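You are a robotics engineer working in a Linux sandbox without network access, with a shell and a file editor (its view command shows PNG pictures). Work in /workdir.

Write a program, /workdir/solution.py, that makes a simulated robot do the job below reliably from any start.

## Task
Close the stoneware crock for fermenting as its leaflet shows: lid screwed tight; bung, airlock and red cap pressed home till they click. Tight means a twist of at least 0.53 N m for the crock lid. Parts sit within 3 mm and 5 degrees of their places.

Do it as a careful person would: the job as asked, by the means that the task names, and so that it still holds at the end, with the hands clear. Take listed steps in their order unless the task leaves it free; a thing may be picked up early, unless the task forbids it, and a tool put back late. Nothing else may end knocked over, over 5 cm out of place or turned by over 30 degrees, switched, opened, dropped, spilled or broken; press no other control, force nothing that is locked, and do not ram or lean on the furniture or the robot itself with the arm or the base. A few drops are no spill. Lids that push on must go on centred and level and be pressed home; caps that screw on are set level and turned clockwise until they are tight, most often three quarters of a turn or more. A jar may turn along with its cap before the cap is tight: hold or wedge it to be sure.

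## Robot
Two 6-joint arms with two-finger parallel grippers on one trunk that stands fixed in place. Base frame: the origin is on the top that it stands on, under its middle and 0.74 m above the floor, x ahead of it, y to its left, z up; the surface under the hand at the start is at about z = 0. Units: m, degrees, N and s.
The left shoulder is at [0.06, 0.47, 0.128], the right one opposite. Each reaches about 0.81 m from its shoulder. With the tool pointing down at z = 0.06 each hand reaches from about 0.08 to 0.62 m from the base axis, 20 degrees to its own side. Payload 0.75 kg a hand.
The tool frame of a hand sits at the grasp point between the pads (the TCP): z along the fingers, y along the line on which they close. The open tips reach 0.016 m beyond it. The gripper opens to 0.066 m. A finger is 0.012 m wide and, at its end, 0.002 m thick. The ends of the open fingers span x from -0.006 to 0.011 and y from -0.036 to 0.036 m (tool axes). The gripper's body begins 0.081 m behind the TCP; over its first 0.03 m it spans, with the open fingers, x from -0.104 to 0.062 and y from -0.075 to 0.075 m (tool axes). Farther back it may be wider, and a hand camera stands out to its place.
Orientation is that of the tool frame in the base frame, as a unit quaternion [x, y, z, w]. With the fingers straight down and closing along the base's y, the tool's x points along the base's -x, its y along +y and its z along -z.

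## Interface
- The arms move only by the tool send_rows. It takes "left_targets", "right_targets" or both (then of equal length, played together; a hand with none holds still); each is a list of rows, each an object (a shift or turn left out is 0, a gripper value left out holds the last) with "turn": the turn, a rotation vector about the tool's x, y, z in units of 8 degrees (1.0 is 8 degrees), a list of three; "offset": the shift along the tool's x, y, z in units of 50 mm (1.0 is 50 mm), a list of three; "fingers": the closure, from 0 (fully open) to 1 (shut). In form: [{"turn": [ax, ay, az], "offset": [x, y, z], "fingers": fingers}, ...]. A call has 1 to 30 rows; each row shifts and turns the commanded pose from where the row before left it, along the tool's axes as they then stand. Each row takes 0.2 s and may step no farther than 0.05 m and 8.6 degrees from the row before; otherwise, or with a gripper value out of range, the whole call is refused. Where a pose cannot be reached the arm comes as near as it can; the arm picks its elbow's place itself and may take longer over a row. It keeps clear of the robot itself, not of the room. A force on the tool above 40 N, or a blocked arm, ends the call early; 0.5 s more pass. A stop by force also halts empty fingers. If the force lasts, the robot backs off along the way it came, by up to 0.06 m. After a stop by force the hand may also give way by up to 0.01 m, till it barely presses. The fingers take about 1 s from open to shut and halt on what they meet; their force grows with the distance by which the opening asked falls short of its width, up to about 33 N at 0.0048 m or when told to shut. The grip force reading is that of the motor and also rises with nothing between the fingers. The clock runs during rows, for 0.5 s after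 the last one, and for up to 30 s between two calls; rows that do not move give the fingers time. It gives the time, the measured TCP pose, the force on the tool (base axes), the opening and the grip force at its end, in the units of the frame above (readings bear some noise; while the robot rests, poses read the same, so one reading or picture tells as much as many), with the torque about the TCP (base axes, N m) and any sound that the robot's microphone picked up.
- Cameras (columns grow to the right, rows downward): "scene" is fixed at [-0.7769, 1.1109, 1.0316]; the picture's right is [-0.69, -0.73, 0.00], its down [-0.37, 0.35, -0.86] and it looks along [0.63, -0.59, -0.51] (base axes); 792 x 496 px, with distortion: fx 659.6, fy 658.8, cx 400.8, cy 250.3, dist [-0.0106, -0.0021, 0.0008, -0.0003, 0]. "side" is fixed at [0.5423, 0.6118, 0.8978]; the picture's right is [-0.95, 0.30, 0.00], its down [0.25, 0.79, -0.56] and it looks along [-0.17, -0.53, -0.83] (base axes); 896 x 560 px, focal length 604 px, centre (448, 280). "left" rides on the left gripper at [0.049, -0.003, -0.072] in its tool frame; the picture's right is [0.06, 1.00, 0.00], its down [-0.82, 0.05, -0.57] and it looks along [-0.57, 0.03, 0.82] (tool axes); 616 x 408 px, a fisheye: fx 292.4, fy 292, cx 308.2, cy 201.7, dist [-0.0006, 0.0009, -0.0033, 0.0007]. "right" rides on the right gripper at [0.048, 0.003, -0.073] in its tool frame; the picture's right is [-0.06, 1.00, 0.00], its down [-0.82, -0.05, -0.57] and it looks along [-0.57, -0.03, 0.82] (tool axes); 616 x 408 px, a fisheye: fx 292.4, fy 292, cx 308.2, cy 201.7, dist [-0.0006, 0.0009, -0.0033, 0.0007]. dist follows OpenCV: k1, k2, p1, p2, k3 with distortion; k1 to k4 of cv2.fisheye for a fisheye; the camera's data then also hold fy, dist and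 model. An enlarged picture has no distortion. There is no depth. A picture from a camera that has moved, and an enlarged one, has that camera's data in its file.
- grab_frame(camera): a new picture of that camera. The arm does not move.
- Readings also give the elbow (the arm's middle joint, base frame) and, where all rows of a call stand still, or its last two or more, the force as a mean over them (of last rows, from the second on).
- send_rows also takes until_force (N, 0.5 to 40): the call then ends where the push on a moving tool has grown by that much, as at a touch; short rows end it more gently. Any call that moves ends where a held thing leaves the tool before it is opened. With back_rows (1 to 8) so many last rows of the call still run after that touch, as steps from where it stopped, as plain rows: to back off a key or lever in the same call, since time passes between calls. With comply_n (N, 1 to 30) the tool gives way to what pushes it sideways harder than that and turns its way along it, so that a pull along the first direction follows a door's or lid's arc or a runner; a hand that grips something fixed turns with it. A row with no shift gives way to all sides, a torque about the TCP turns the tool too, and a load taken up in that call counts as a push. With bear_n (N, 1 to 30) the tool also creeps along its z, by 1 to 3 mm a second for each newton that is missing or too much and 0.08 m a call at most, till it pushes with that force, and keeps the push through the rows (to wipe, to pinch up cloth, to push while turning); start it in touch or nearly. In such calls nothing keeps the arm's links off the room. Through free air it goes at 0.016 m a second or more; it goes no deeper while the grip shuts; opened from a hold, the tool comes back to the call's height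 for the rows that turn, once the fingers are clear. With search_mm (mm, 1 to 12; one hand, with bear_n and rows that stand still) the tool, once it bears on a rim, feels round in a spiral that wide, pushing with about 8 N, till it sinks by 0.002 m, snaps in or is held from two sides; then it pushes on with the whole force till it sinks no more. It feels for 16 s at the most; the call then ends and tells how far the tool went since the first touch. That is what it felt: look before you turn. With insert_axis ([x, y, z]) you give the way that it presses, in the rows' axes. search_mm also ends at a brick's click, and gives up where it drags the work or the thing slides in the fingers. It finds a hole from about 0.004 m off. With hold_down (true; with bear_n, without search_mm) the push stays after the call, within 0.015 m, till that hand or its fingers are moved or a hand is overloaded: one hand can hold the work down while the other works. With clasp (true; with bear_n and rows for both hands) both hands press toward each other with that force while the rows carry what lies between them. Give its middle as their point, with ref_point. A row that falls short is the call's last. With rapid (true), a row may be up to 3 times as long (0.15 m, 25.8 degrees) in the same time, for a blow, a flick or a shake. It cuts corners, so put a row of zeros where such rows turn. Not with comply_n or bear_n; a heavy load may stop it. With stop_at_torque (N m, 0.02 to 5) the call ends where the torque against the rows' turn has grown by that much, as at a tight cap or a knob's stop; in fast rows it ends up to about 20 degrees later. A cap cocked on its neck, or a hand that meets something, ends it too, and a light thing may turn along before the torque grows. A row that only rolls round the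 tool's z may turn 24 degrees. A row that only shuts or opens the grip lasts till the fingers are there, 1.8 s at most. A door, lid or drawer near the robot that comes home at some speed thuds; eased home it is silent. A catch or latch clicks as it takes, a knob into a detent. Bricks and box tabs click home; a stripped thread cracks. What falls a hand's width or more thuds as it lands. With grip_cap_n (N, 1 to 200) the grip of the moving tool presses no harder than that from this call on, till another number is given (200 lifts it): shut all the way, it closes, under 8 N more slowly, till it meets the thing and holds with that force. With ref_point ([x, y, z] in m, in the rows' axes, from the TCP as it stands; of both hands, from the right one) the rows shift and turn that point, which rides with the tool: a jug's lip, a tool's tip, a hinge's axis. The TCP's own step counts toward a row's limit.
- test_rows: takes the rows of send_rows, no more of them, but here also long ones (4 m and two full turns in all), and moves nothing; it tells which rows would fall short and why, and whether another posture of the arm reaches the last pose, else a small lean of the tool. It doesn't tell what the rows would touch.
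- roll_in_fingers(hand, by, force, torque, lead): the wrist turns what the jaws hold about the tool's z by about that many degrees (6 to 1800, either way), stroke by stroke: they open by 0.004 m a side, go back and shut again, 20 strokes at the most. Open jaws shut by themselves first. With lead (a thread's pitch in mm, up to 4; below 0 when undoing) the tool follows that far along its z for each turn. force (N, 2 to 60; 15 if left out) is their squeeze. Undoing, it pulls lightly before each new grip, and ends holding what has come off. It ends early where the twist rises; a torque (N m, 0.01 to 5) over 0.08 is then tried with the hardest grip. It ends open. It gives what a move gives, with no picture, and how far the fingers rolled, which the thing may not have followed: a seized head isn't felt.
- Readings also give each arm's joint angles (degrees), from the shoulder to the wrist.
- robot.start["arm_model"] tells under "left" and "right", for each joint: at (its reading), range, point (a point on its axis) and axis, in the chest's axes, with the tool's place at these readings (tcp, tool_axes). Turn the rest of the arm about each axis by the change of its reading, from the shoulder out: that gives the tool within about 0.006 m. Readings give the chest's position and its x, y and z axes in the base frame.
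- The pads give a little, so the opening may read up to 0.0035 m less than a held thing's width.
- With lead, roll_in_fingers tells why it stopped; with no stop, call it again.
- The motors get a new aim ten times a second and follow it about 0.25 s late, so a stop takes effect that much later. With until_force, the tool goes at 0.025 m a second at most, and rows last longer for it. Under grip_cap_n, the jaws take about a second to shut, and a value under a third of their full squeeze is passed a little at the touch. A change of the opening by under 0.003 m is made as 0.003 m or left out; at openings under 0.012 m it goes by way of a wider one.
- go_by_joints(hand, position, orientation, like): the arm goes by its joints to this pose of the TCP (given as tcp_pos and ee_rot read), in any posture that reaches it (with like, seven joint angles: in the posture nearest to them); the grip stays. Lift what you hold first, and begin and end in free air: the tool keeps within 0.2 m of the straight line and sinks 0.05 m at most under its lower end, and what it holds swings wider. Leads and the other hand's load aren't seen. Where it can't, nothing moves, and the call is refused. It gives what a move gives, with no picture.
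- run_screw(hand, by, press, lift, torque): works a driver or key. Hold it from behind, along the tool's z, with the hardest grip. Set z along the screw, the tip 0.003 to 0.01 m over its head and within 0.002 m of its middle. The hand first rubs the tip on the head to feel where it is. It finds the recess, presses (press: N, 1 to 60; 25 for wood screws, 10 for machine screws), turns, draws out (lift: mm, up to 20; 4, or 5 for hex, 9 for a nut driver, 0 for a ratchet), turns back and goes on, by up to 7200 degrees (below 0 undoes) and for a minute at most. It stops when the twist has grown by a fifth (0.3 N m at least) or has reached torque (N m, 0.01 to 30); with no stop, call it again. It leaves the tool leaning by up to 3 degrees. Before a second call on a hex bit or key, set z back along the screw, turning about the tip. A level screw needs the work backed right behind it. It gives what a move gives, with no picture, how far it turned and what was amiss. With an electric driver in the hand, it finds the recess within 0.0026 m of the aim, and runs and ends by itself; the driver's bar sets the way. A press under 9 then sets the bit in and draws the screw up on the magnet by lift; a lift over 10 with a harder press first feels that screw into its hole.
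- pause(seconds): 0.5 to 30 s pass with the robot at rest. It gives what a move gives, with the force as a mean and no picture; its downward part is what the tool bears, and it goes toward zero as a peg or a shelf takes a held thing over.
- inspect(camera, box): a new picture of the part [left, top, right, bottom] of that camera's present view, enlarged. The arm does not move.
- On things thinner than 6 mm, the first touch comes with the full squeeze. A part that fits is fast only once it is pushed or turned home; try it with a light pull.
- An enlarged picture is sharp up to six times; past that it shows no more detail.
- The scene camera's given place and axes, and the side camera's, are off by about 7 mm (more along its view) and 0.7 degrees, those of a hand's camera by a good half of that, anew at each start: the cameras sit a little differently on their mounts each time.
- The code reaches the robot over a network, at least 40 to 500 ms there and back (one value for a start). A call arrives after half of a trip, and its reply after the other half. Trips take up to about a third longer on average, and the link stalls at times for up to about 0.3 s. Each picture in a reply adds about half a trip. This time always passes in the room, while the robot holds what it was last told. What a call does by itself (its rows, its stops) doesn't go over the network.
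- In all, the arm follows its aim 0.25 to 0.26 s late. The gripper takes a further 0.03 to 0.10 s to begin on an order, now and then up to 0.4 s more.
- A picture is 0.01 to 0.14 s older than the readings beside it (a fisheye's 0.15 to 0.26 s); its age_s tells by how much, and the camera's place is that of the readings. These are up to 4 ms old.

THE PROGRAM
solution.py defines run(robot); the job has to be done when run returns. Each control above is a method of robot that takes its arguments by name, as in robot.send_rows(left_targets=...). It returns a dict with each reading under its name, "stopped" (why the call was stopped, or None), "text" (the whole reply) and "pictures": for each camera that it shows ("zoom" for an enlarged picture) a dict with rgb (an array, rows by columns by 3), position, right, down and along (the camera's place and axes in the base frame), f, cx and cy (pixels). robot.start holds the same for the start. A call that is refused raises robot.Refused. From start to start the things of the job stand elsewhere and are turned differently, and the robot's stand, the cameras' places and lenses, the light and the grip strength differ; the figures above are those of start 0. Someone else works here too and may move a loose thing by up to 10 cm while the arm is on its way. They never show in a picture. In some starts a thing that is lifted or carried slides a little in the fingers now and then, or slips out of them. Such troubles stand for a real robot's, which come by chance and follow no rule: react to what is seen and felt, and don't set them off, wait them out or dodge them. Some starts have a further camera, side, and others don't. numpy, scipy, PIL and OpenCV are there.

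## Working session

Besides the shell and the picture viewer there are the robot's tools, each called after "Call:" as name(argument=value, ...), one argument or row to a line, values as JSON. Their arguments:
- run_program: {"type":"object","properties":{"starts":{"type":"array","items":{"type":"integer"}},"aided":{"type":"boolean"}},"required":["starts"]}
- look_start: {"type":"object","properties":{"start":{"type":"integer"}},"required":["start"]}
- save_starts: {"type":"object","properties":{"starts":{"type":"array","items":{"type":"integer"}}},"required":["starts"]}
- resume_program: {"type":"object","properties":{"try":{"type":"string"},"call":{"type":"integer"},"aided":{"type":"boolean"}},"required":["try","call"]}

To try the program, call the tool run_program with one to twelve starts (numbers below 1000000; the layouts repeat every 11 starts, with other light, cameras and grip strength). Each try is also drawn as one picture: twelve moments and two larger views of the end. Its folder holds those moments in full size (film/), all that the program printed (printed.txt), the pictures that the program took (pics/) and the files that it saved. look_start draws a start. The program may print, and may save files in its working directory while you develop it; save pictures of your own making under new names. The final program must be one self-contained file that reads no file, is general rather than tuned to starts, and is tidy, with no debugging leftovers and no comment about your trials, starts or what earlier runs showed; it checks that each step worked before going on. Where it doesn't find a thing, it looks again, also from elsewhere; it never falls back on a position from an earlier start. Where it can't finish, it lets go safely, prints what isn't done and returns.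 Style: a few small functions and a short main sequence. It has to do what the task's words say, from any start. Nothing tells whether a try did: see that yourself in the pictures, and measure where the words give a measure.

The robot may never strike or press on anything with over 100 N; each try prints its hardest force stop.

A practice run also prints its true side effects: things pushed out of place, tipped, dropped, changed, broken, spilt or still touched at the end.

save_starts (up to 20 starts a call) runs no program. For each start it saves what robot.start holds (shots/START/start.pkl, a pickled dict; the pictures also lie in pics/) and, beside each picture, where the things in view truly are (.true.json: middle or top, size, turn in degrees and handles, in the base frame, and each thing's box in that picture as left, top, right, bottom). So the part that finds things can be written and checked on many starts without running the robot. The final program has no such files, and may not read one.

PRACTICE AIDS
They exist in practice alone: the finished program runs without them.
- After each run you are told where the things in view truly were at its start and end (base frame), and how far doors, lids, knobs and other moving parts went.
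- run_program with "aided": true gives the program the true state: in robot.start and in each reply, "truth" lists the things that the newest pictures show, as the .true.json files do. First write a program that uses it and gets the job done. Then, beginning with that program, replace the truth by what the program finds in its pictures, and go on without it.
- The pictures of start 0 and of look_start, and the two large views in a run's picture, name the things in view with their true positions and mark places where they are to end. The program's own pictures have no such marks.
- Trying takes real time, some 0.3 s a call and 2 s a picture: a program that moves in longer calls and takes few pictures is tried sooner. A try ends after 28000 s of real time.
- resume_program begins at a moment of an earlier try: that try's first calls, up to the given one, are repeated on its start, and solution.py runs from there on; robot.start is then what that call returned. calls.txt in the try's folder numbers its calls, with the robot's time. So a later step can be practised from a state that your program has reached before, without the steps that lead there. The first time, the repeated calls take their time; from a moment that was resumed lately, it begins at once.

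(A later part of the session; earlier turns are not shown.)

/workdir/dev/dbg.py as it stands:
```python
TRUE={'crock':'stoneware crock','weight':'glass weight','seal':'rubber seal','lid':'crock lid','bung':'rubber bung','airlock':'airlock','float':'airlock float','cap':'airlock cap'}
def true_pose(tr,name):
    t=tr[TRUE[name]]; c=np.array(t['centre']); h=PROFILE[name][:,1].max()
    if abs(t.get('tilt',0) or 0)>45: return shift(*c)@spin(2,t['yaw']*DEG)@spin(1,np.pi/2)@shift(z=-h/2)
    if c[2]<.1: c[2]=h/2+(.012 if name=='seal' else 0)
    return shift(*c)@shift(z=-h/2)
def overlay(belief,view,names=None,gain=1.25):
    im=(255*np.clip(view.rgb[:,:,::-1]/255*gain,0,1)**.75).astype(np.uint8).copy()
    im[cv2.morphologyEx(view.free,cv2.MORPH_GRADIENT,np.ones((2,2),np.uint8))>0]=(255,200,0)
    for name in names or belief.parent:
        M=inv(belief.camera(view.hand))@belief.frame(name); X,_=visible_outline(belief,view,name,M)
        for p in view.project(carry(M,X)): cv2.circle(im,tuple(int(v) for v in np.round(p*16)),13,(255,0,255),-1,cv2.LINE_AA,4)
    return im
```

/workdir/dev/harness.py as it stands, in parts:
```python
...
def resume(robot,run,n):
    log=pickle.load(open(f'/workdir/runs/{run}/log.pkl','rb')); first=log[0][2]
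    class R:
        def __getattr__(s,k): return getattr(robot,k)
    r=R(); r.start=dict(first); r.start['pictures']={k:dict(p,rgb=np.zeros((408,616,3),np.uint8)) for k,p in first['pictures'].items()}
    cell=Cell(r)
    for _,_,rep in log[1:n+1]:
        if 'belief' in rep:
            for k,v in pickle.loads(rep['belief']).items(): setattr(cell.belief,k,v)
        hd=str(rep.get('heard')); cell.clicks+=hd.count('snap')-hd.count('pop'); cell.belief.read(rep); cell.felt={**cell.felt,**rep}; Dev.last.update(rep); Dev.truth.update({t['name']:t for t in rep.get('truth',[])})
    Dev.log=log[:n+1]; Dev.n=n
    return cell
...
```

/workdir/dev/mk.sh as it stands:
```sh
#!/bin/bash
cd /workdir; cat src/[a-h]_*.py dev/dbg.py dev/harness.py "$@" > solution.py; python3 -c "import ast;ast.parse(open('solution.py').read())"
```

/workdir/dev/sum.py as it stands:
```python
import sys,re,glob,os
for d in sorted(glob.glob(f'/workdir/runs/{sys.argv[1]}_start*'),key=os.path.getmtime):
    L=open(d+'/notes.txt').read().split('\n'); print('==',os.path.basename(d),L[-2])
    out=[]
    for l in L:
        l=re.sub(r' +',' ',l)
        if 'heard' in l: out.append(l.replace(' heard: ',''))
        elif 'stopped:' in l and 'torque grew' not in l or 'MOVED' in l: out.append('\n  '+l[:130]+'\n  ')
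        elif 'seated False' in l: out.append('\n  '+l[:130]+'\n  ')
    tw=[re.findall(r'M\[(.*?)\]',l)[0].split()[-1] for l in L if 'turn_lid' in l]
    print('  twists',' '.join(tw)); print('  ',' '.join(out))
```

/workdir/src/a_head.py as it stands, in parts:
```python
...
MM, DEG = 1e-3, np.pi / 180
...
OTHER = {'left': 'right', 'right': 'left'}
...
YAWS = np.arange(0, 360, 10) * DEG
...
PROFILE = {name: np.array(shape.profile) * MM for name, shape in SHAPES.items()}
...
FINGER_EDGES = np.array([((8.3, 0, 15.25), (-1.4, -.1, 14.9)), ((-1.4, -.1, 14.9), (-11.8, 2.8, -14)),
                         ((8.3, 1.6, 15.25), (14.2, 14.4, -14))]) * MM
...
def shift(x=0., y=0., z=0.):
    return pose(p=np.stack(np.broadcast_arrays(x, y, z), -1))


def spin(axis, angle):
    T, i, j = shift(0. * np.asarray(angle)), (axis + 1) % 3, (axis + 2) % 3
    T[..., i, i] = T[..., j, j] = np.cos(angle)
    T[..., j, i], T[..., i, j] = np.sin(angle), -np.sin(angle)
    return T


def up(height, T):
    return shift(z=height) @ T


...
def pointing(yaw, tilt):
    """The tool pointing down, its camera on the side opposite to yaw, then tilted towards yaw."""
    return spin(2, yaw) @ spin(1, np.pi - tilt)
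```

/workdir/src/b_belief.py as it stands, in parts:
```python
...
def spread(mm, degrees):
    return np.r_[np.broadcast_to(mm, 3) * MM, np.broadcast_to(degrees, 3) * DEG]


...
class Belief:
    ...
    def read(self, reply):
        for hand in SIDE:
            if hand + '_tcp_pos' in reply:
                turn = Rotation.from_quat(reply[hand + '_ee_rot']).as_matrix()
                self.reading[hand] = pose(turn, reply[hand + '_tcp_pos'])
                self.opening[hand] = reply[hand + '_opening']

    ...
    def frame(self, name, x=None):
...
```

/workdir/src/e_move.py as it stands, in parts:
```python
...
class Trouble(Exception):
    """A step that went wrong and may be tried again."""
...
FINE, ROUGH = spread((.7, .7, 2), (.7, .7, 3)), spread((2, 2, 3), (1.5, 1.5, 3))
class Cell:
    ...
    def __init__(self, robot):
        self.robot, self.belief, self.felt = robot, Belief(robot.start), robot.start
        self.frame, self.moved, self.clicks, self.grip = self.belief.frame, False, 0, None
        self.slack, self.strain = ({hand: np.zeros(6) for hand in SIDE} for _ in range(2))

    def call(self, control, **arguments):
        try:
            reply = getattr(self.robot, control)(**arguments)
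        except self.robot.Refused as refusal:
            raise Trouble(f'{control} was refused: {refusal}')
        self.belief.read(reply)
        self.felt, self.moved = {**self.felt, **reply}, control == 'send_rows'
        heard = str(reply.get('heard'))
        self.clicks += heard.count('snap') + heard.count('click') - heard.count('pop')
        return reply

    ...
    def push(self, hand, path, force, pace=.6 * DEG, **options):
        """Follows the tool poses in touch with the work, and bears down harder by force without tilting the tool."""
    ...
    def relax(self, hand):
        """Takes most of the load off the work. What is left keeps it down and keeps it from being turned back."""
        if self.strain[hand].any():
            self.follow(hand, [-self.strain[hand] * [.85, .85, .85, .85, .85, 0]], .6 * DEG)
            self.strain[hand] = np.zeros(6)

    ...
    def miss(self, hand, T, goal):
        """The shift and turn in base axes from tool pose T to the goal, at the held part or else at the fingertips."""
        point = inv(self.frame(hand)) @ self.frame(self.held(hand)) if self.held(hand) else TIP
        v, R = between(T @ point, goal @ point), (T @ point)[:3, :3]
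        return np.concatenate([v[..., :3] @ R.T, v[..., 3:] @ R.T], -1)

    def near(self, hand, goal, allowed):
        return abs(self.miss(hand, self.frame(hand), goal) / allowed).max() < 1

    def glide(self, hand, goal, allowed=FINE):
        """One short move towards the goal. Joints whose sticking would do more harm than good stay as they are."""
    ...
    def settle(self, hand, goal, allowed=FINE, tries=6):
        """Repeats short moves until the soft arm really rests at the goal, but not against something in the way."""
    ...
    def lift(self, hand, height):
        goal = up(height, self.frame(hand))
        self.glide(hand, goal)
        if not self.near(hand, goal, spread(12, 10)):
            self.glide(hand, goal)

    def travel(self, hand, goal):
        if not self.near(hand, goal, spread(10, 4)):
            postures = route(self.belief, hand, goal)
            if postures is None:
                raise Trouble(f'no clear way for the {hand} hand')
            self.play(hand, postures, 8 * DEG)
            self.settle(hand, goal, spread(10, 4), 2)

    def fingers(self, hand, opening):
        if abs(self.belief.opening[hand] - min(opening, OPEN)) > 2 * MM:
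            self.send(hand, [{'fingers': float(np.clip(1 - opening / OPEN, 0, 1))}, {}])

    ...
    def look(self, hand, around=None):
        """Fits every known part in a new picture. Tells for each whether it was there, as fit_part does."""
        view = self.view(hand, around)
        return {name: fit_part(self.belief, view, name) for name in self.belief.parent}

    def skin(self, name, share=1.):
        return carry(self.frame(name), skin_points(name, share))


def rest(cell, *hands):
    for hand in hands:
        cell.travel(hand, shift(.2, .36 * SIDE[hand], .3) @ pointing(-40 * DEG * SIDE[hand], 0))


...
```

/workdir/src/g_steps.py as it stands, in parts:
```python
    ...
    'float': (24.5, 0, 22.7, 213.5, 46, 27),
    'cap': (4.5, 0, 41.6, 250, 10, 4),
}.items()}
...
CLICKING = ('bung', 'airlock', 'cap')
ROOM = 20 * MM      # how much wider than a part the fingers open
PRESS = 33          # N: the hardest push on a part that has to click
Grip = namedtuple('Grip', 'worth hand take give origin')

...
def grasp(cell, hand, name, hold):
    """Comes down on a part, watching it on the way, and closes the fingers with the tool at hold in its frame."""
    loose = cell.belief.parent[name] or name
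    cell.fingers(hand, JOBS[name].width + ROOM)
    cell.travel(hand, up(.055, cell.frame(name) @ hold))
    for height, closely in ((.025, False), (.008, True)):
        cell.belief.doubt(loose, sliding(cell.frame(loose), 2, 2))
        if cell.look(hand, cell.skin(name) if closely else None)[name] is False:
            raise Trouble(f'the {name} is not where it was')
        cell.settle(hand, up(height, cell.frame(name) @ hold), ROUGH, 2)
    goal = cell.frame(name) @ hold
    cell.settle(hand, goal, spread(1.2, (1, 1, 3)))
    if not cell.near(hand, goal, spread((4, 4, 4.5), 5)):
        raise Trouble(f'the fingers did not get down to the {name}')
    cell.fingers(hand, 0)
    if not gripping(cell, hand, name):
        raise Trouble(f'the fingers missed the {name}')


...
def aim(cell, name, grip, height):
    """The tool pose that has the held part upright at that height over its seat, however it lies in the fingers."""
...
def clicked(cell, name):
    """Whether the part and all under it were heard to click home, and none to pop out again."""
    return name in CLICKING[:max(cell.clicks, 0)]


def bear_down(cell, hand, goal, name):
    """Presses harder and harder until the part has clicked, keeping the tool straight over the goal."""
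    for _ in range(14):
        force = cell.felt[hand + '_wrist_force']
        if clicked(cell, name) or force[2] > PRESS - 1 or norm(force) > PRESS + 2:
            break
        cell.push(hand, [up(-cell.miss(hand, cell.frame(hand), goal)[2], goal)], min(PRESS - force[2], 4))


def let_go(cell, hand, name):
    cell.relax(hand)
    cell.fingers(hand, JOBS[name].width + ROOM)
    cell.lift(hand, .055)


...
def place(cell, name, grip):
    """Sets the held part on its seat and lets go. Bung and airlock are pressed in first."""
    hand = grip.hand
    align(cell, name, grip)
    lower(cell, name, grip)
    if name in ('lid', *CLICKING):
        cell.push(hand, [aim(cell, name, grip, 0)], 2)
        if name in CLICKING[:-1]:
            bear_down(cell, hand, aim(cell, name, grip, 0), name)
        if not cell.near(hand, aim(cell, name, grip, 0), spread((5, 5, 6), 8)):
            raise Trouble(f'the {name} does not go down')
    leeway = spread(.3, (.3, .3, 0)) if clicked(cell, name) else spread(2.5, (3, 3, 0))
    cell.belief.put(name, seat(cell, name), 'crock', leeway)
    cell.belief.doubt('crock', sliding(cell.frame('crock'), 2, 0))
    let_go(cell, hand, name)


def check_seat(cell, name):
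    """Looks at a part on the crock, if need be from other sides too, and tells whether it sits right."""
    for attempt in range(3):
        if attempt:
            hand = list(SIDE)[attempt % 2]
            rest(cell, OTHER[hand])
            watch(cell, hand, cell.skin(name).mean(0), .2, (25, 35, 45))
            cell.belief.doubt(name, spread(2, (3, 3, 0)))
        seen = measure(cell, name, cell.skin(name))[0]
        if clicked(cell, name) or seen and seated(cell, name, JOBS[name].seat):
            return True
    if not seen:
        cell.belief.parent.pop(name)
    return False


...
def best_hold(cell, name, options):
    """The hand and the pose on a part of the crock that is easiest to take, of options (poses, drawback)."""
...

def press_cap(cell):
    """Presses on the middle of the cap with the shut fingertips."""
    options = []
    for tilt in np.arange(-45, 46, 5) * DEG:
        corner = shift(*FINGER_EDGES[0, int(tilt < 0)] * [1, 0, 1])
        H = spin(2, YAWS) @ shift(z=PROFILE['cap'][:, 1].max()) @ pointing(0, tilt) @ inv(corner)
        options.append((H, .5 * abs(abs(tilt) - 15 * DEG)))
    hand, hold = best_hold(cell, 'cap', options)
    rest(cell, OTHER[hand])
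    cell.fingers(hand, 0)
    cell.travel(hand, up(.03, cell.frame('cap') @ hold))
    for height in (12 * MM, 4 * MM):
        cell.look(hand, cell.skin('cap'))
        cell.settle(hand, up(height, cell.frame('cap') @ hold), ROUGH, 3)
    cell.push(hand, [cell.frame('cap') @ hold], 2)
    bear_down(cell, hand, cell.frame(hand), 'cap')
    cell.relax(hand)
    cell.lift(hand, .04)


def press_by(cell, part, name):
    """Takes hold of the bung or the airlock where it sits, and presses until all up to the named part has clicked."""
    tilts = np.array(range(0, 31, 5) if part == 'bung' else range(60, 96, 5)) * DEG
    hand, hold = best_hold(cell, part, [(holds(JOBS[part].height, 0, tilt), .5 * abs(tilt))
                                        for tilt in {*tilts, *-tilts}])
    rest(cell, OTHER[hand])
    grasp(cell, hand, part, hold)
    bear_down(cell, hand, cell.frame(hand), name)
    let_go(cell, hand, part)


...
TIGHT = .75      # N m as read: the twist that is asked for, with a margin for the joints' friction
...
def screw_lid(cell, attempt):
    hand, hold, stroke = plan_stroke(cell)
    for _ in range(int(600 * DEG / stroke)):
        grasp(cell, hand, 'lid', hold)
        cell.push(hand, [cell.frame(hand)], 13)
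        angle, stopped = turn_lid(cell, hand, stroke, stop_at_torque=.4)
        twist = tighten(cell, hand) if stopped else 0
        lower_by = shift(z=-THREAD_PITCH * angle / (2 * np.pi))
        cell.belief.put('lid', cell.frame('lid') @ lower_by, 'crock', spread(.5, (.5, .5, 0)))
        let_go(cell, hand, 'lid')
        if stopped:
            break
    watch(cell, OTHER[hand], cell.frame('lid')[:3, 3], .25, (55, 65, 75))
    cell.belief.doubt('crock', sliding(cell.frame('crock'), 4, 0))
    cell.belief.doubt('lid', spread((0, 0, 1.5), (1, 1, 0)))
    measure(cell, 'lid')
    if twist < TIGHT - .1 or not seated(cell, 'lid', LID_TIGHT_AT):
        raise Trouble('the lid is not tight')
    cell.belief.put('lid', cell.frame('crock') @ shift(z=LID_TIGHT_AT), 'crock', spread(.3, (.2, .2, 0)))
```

```bash
cd /workdir; python3 - <<'EOF'
p='src/g_steps.py'; s=open(p).read()
s=s.replace("'cap': (4.5, 0, 41.6, 250, 10, 4)","'cap': (4.5, 0, 41.6, 250, 10, 6)")
s=s.replace("PRESS = 33          # N: the hardest push on a part that has to click\n","")
s=s.replace('''        if cell.look(hand, cell.skin(name) if closely else None)[name] is False:
            raise''','''        seen = cell.look(hand, cell.skin(name) if closely else None)
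        if seen[name] is False and not any(seen[other] for other in seen if cell.belief.parent[other] == loose):
            raise''')
a=s.index('def bear_down('); b=s.index('def let_go(')
s=s[:a]+'''def bear_down(cell, hand, goal, most, enough):
    """Presses harder and harder, up to that force or until it is enough, keeping the tool straight over the goal."""
    for _ in range(16):
        force = cell.felt[hand + '_wrist_force']
        if enough() or force[2] > most or norm(force) > 36:
            break
        cell.push(hand, [up(-cell.miss(hand, cell.frame(hand), goal)[2], goal)], 4 if norm(force) < 24 else 2)


'''+s[b:]
a=s.index("    if name in ('lid', *CLICKING):"); b=s.index("    leeway = spread(.3, (.3, .3, 0)) if clicked")
s=s[:a]+'''    if name in ('lid', 'bung', 'airlock'):
        cell.glide(hand, aim(cell, name, grip, 0))
        bear_down(cell, hand, aim(cell, name, grip, 0), 35, lambda: name == 'lid' or clicked(cell, name))
        if not cell.near(hand, aim(cell, name, grip, 0), spread((5, 5, 6), 8)):
            raise Trouble(f'the {name} does not go down')
'''+s[b:]
a=s.index('def press_cap('); b=s.index('def press_by(')
s=s[:a]+'''def press_cap(cell):
    """Presses on the cap's middle with the shut fingertips. Held flat, they do not jerk sideways as it snaps."""
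    options = []
    for tilt in np.array([-60, -50, -40, 40, 50, 60]) * DEG:
        corner = shift(*FINGER_EDGES[0, int(tilt < 0)] * [1, 0, 1])
        H = spin(2, YAWS) @ shift(z=PROFILE['cap'][:, 1].max()) @ pointing(0, tilt) @ inv(corner)
        options.append((H, -2 * abs(tilt)))
    hand, hold = best_hold(cell, 'cap', options)
    cell.fingers(hand, 0)
    cell.travel(hand, up(.03, cell.frame('cap') @ hold))
    for height in (12 * MM, 6 * MM):
        cell.look(hand, cell.skin('cap'))
        cell.settle(hand, up(height, cell.frame('cap') @ hold), ROUGH, 3)
    cell.glide(hand, up(cell.miss(hand, cell.frame(hand), cell.frame('cap') @ hold)[2] - MM, cell.frame(hand)))
    snaps = cell.snaps
    bear_down(cell, hand, cell.frame(hand), 25, lambda: cell.snaps > snaps)
    cell.relax(hand)
    cell.lift(hand, .04)
    rest(cell, hand)


'''+s[b:]
s=s.replace('''    rest(cell, OTHER[hand])
    grasp(cell, hand, part, hold)
    bear_down(cell, hand, cell.frame(hand), name)
''','''    grasp(cell, hand, part, hold)
    bear_down(cell, hand, cell.frame(hand), 35, partial(clicked, cell, name))
''')
s=s.replace("return name in CLICKING[:max(cell.clicks, 0)]","return name in CLICKING[:max(cell.snaps - cell.pops, 0)]")
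s=s.replace("cell.push(hand, [cell.frame(hand)], 13)","cell.push(hand, [cell.frame(hand)], 18)")
s=s.replace("if twist < TIGHT - .1 or not","if twist < TIGHT - (.17 if attempt else .1) or not")
open(p,'w').write(s)
p='src/e_move.py'; s=open(p).read()
s=s.replace("self.frame, self.moved, self.clicks, self.grip = self.belief.frame, False, 0, None","self.frame, self.moved, self.grip, self.snaps, self.pops = self.belief.frame, False, None, 0, 0")
s=s.replace("        self.clicks += heard.count('snap') + heard.count('click') - heard.count('pop')\n","        self.snaps, self.pops = self.snaps + heard.count('snap'), self.pops + heard.count('pop')\n")
open(p,'w').write(s)
p='dev/harness.py'; s=open(p).read()
s=s.replace("cell.clicks+=hd.count('snap')-hd.count('pop');","cell.snaps+=hd.count('snap'); cell.pops+=hd.count('pop');")
open(p,'w').write(s)
EOF
dev/mk.sh
```

```text
(no output)
```

Call:
run_program(
  starts=[18,19,20,21,26,27],
  aided=true,
)

```text
start 18: the program ran to its end; ended at 819 s after 498 calls; force stops 0; side effects: none; picture: runs/028_start18/film.png
truly, at the start (base frame, m): stoneware crock middle [0.37, 0.022, 0.081], turned -89.0 degrees; glass weight middle [0.186, 0.078, 0.017], turned -121.0 degrees; rubber seal middle [0.392, 0.195, 0.015], turned -81.0 degrees; airlock float middle [0.251, 0.18, 0.015], turned 38.0 degrees; crock lid middle [0.501, -0.158, 0.022], turned -130.0 degrees; rubber bung middle [0.169, -0.048, 0.013], turned -60.0 degrees; airlock middle [0.166, -0.149, 0.017], turned 79.0 degrees; airlock cap middle [0.378, -0.326, 0.006], turned -150.0 degrees; airlock holder middle [0.256, -0.147, 0.013], turned -95.0 degrees; seal rest middle [0.392, 0.195, 0.006], turned -81.0 degrees; fermenting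 crock leaflet middle [0.587, 0.287, 0.133], turned -90.0 degrees; light switch rocker middle [0.684, 0.15, 0.453], turned to 7.0 degrees (shut -7.0, open 7.0)
truly, at the end (base frame, m): stoneware crock middle [0.371, 0.023, 0.081], turned -88.0 degrees; glass weight middle [0.371, 0.024, 0.139], turned -112.0 degrees; rubber seal middle [0.371, 0.024, 0.161], turned -98.0 degrees; airlock float middle [0.371, 0.023, 0.228], turned 31.0 degrees; crock lid middle [0.371, 0.023, 0.17], turned -141.0 degrees; rubber bung middle [0.371, 0.023, 0.191], turned -60.0 degrees; airlock middle [0.371, 0.023, 0.222], turned 49.0 degrees; airlock cap middle [0.371, 0.023, 0.256], turned 177.0 degrees; airlock holder middle [0.256, -0.147, 0.013], turned -95.0 degrees; lemon quarter middle [0.171, -0.625, 0.019], turned -38.0 degrees; seal rest middle [0.39, 0.198, 0.006], turned -80.0 degrees; lemon quarter middle [0.074, -0.62, 0.019], turned -55.0 degrees; lemon board middle [0.12, -0.655, 0.005], turned -90.0 degrees; lemon quarter middle [0.163, -0.7, 0.019], turned -63.0 degrees; fermenting crock leaflet middle [0.587, 0.287, 0.133], turned -90.0 degrees
truly, parts that move: light switch rocker turns from -7 (shut) to 7 (open) degrees: 7 at the start, 7 to 7 on the way, 7 at the end
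[138] Trouble: the lid is not where it was.
[498] The crock is closed.

start 19: the program ran to its end; ended at 781 s after 467 calls; force stops 0; side effects: none; picture: runs/028_start19/film.png
truly, at the start (base frame, m): stoneware crock middle [0.312, 0.045, 0.081], turned -92.0 degrees; glass weight middle [0.249, 0.194, 0.017], turned -98.0 degrees; rubber seal middle [0.388, 0.24, 0.015], turned -104.0 degrees; airlock float middle [0.158, 0.14, 0.015], turned 23.0 degrees; crock lid middle [0.378, -0.191, 0.022], turned -152.0 degrees; rubber bung middle [0.176, -0.17, 0.013], turned -153.0 degrees; airlock middle [0.17, -0.086, 0.017], turned -18.0 degrees; airlock cap middle [0.193, -0.333, 0.006], turned -103.0 degrees; seal rest middle [0.388, 0.24, 0.006], turned -104.0 degrees; airlock holder middle [0.25, -0.18, 0.013], turned -90.0 degrees; fermenting crock leaflet middle [0.582, 0.296, 0.133], turned -91.0 degrees; light switch rocker middle [0.684, 0.15, 0.453], turned to 7.0 degrees (shut -7.0, open 7.0)
truly, at the end (base frame, m): stoneware crock middle [0.311, 0.045, 0.081], turned -93.0 degrees; glass weight middle [0.311, 0.045, 0.139], turned -141.0 degrees; rubber seal middle [0.311, 0.046, 0.161], turned -111.0 degrees; airlock float middle [0.31, 0.044, 0.228], turned 55.0 degrees; crock lid middle [0.311, 0.045, 0.17], turned 160.0 degrees; rubber bung middle [0.311, 0.045, 0.191], turned -134.0 degrees; airlock middle [0.311, 0.045, 0.222], turned -149.0 degrees; airlock cap middle [0.311, 0.045, 0.256], turned 177.0 degrees; airlock holder middle [0.25, -0.18, 0.013], turned -90.0 degrees; seal rest middle [0.387, 0.242, 0.006], turned -101.0 degrees; lemon quarter middle [0.171, -0.625, 0.019], turned -38.0 degrees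; lemon quarter middle [0.074, -0.62, 0.019], turned -55.0 degrees; lemon board middle [0.12, -0.655, 0.005], turned -90.0 degrees; lemon quarter middle [0.163, -0.7, 0.019], turned -63.0 degrees; fermenting crock leaflet middle [0.582, 0.296, 0.133], turned -91.0 degrees
truly, parts that move: light switch rocker turns from -7 (shut) to 7 (open) degrees: 7 at the start, 7 to 7 on the way, 7 at the end
[467] The crock is closed.

start 20: the program ran to its end; ended at 748 s after 467 calls; force stops 0; side effects: none; picture: runs/028_start20/film.png
truly, at the start (base frame, m): stoneware crock middle [0.232, 0.015, 0.081], turned -129.0 degrees; glass weight middle [0.436, -0.053, 0.017], turned -178.0 degrees; rubber seal middle [0.311, 0.266, 0.015], turned -108.0 degrees; airlock float middle [0.097, 0.231, 0.015], turned 149.0 degrees; crock lid middle [0.419, -0.212, 0.022], turned 167.0 degrees; rubber bung middle [0.312, -0.322, 0.013], turned -120.0 degrees; airlock middle [0.238, -0.319, 0.017], turned 7.0 degrees; airlock cap middle [0.402, -0.362, 0.006], turned -1.0 degrees; airlock holder middle [0.25, -0.18, 0.013], turned -90.0 degrees; seal rest middle [0.311, 0.266, 0.006], turned -108.0 degrees; fermenting crock leaflet middle [0.582, 0.296, 0.133], turned -91.0 degrees; light switch rocker middle [0.684, 0.15, 0.453], turned to 7.0 degrees (shut -7.0, open 7.0)
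truly, at the end (base frame, m): stoneware crock middle [0.232, 0.015, 0.081], turned -129.0 degrees; glass weight middle [0.232, 0.015, 0.139], turned -159.0 degrees; rubber seal middle [0.233, 0.016, 0.161], turned -125.0 degrees; airlock float middle [0.232, 0.016, 0.228], turned 109.0 degrees; crock lid middle [0.232, 0.015, 0.17], turned -156.0 degrees; rubber bung middle [0.232, 0.015, 0.191], turned -50.0 degrees; airlock middle [0.232, 0.015, 0.222], turned -90.0 degrees; airlock cap middle [0.232, 0.015, 0.256], turned -4.0 degrees; seal rest middle [0.309, 0.268, 0.006], turned -108.0 degrees; airlock holder middle [0.25, -0.18, 0.013], turned -90.0 degrees; lemon quarter middle [0.171, -0.625, 0.019], turned -38.0 degrees; lemon quarter middle [0.074, -0.62, 0.019], turned -55.0 degrees; lemon board middle [0.12, -0.655, 0.005], turned -90.0 degrees; lemon quarter middle [0.163, -0.7, 0.019], turned -63.0 degrees; fermenting crock leaflet middle [0.582, 0.296, 0.133], turned -91.0 degrees
truly, parts that move: light switch rocker turns from -7 (shut) to 7 (open) degrees: 7 at the start, 7 to 7 on the way, 7 at the end
[151] Trouble: the lid is not where it was.
[467] The crock is closed.

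start 21: the program ran to its end; ended at 898 s after 466 calls; force stops 0; side effects: none; picture: runs/028_start21/film.png
truly, at the start (base frame, m): stoneware crock middle [0.184, -0.008, 0.081], turned -86.0 degrees; glass weight middle [0.398, -0.048, 0.017], turned -52.0 degrees; rubber seal middle [0.392, 0.105, 0.015], turned -73.0 degrees; airlock float middle [0.179, 0.212, 0.015], turned 168.0 degrees; crock lid middle [0.49, -0.223, 0.022], turned 12.0 degrees; rubber bung middle [0.328, -0.141, 0.013], turned -147.0 degrees; airlock middle [0.343, -0.244, 0.017], turned 180.0 degrees; airlock cap middle [0.197, -0.357, 0.006], turned -18.0 degrees; airlock holder middle [0.25, -0.18, 0.013], turned -90.0 degrees; fermenting crock leaflet middle [0.585, 0.264, 0.133], turned -89.0 degrees; seal rest middle [0.392, 0.105, 0.006], turned -73.0 degrees
truly, at the end (base frame, m): stoneware crock middle [0.184, -0.008, 0.081], turned -86.0 degrees; glass weight middle [0.184, -0.008, 0.139], turned -51.0 degrees; rubber seal middle [0.185, -0.007, 0.161], turned -108.0 degrees; airlock float middle [0.185, -0.007, 0.228], turned -173.0 degrees; crock lid middle [0.184, -0.008, 0.17], turned 47.0 degrees; rubber bung middle [0.184, -0.008, 0.191], turned -126.0 degrees; airlock middle [0.184, -0.008, 0.222], turned -30.0 degrees; airlock cap middle [0.184, -0.008, 0.256], turned 160.0 degrees; airlock holder middle [0.25, -0.18, 0.013], turned -90.0 degrees; lemon quarter middle [0.171, -0.625, 0.019], turned -38.0 degrees; lemon board middle [0.12, -0.655, 0.005], turned -90.0 degrees; seal rest middle [0.393, 0.107, 0.006], turned -73.0 degrees; lemon quarter middle [0.163, -0.7, 0.019], turned -63.0 degrees; fermenting crock leaflet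 middle [0.585, 0.264, 0.133], turned -89.0 degrees
truly, parts that move: light switch rocker turns from -7 (shut) to 7 (open) degrees: 7 at the start, 7 to 7 on the way, 7 at the end
[72] Trouble: the weight is not where it was.
[466] The crock is closed.

start 26: the program ran to its end; ended at 773 s after 435 calls; force stops 0; side effects: none; picture: runs/028_start26/film.png
truly, at the start (base frame, m): stoneware crock middle [0.252, -0.05, 0.081], turned -180.0 degrees; glass weight middle [0.233, 0.141, 0.017], turned -95.0 degrees; rubber seal middle [0.396, 0.204, 0.015], turned -80.0 degrees; airlock float middle [0.14, 0.241, 0.015], turned 164.0 degrees; crock lid middle [0.437, -0.11, 0.022], turned -88.0 degrees; rubber bung middle [0.424, 0.08, 0.013], turned 82.0 degrees; airlock middle [0.236, -0.183, 0.017], turned 99.0 degrees; airlock cap middle [0.371, -0.387, 0.006], turned -104.0 degrees; airlock holder middle [0.3, -0.23, 0.013], turned -90.0 degrees; seal rest middle [0.396, 0.204, 0.006], turned -80.0 degrees; fermenting crock leaflet middle [0.629, 0.24, 0.133], turned -90.0 degrees
truly, at the end (base frame, m): stoneware crock middle [0.252, -0.05, 0.081], turned -180.0 degrees; glass weight middle [0.252, -0.05, 0.139], turned -74.0 degrees; rubber seal middle [0.252, -0.051, 0.161], turned -111.0 degrees; airlock float middle [0.252, -0.05, 0.228], turned -126.0 degrees; crock lid middle [0.252, -0.05, 0.17], turned -63.0 degrees; rubber bung middle [0.252, -0.05, 0.191], turned 43.0 degrees; airlock middle [0.252, -0.05, 0.222], turned -30.0 degrees; airlock cap middle [0.252, -0.05, 0.256], turned -91.0 degrees; airlock holder middle [0.3, -0.23, 0.013], turned -90.0 degrees; seal rest middle [0.392, 0.208, 0.006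], turned -79.0 degrees; lemon quarter middle [0.221, -0.675, 0.019], turned -38.0 degrees; lemon quarter middle [0.124, -0.67, 0.019], turned -55.0 degrees
truly, parts that move: light switch rocker turns from -7 (shut) to 7 (open) degrees: 7 at the start, 7 to 7 on the way, 7 at the end
[435] The crock is closed.

start 27: the program ran to its end; ended at 783 s after 498 calls; force stops 0; side effects: none; picture: runs/028_start27/film.png
truly, at the start (base frame, m): stoneware crock middle [0.414, 0.009, 0.081], turned -106.0 degrees; glass weight middle [0.245, 0.245, 0.017], turned -83.0 degrees; rubber seal middle [0.43, 0.213, 0.015], turned -82.0 degrees; airlock float middle [0.251, 0.126, 0.015], turned 88.0 degrees; crock lid middle [0.443, -0.179, 0.022], turned 78.0 degrees; rubber bung middle [0.219, -0.034, 0.013], turned 118.0 degrees; airlock middle [0.23, -0.389, 0.017], turned -36.0 degrees; airlock cap middle [0.55, -0.309, 0.006], turned 176.0 degrees; airlock holder middle [0.3, -0.23, 0.013], turned -90.0 degrees; seal rest middle [0.43, 0.213, 0.006], turned -82.0 degrees
truly, at the end (base frame, m): stoneware crock middle [0.412, 0.009, 0.081], turned -108.0 degrees; glass weight middle [0.412, 0.008, 0.139], turned -34.0 degrees; rubber seal middle [0.412, 0.01, 0.161], turned -55.0 degrees; airlock float middle [0.414, 0.01, 0.228], turned 100.0 degrees; crock lid middle [0.412, 0.009, 0.17], turned 107.0 degrees; rubber bung middle [0.412, 0.009, 0.191], turned 103.0 degrees; airlock middle [0.412, 0.009, 0.222], turned -141.0 degrees; airlock cap middle [0.412, 0.009, 0.256], turned 163.0 degrees; airlock holder middle [0.3, -0.23, 0.013], turned -90.0 degrees; seal rest middle [0.427, 0.214, 0.006], turned -82.0 degrees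; lemon quarter middle [0.221, -0.675, 0.019], turned -38.0 degrees; lemon quarter middle [0.124, -0.67, 0.019], turned -55.0 degrees
truly, parts that move: light switch rocker turns from -7 (shut) to 7 (open) degrees: 7 at the start, 7 to 7 on the way, 7 at the end
[498] The crock is closed.
```

```bash
cd /workdir; python3 dev/sum.py 028
```

```text
== 028_start26 real 1081 s, cpu 56 s
  twists 13. 11. -55. 13. 50. 59. 88.
   
  [116] MOVED seal [0.396, 0.204, 0.015] -> [0.392, 0.208, 0.015] tilt 0
   [284]snap [328]snap [432]snap
== 028_start20 real 1120 s, cpu 61 s
  twists 17. 16. -17. 19. 19. 25. 45. 61. 62. 65. 70. 79.
   
  [149] MOVED lid [0.419, -0.212, 0.022] -> [0.463, -0.177, 0.022] tilt 0
   
  [150] MOVED lid [0.463, -0.177, 0.022] -> [0.469, -0.171, 0.022] tilt 0
   [304]snap [350]snap [464]snap
== 028_start19 real 1162 s, cpu 53 s
  twists 23. 20. 21. -52. 15. 51. 69. 63. 77.
   [308]snap [356]snap [464]snap
== 028_start27 real 1186 s, cpu 58 s
  twists 21. 17. 22. 19. 18. 21. -52. 48. 71. 98.
   [347]snap [392]snap [495]snap
== 028_start18 real 1219 s, cpu 57 s
  twists 23. 22. 21. 19. -16. 56. 63. 98.
   
  [135] MOVED lid [0.501, -0.158, 0.022] -> [0.546, -0.182, 0.022] tilt 0
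   
  [136] MOVED lid [0.546, -0.182, 0.022] -> [0.57, -0.195, 0.022] tilt 0
   [329]snap [379]snap [495]snap
== 028_start21 real 1198 s, cpu 58 s
  twists 8. 17. -40. 23. 64. 66. 72. 67. 26. 79.
   
  [70] MOVED weight [0.398, -0.048, 0.017] -> [0.354, -0.03, 0.017] tilt 0
   
  [71] MOVED weight [0.354, -0.03, 0.017] -> [0.323, -0.018, 0.017] tilt 0
   
  [148] MOVED seal [0.392, 0.105, 0.015] -> [0.389, 0.108, 0.015] tilt 0
   [309]snap [354]snap [463]snap
```

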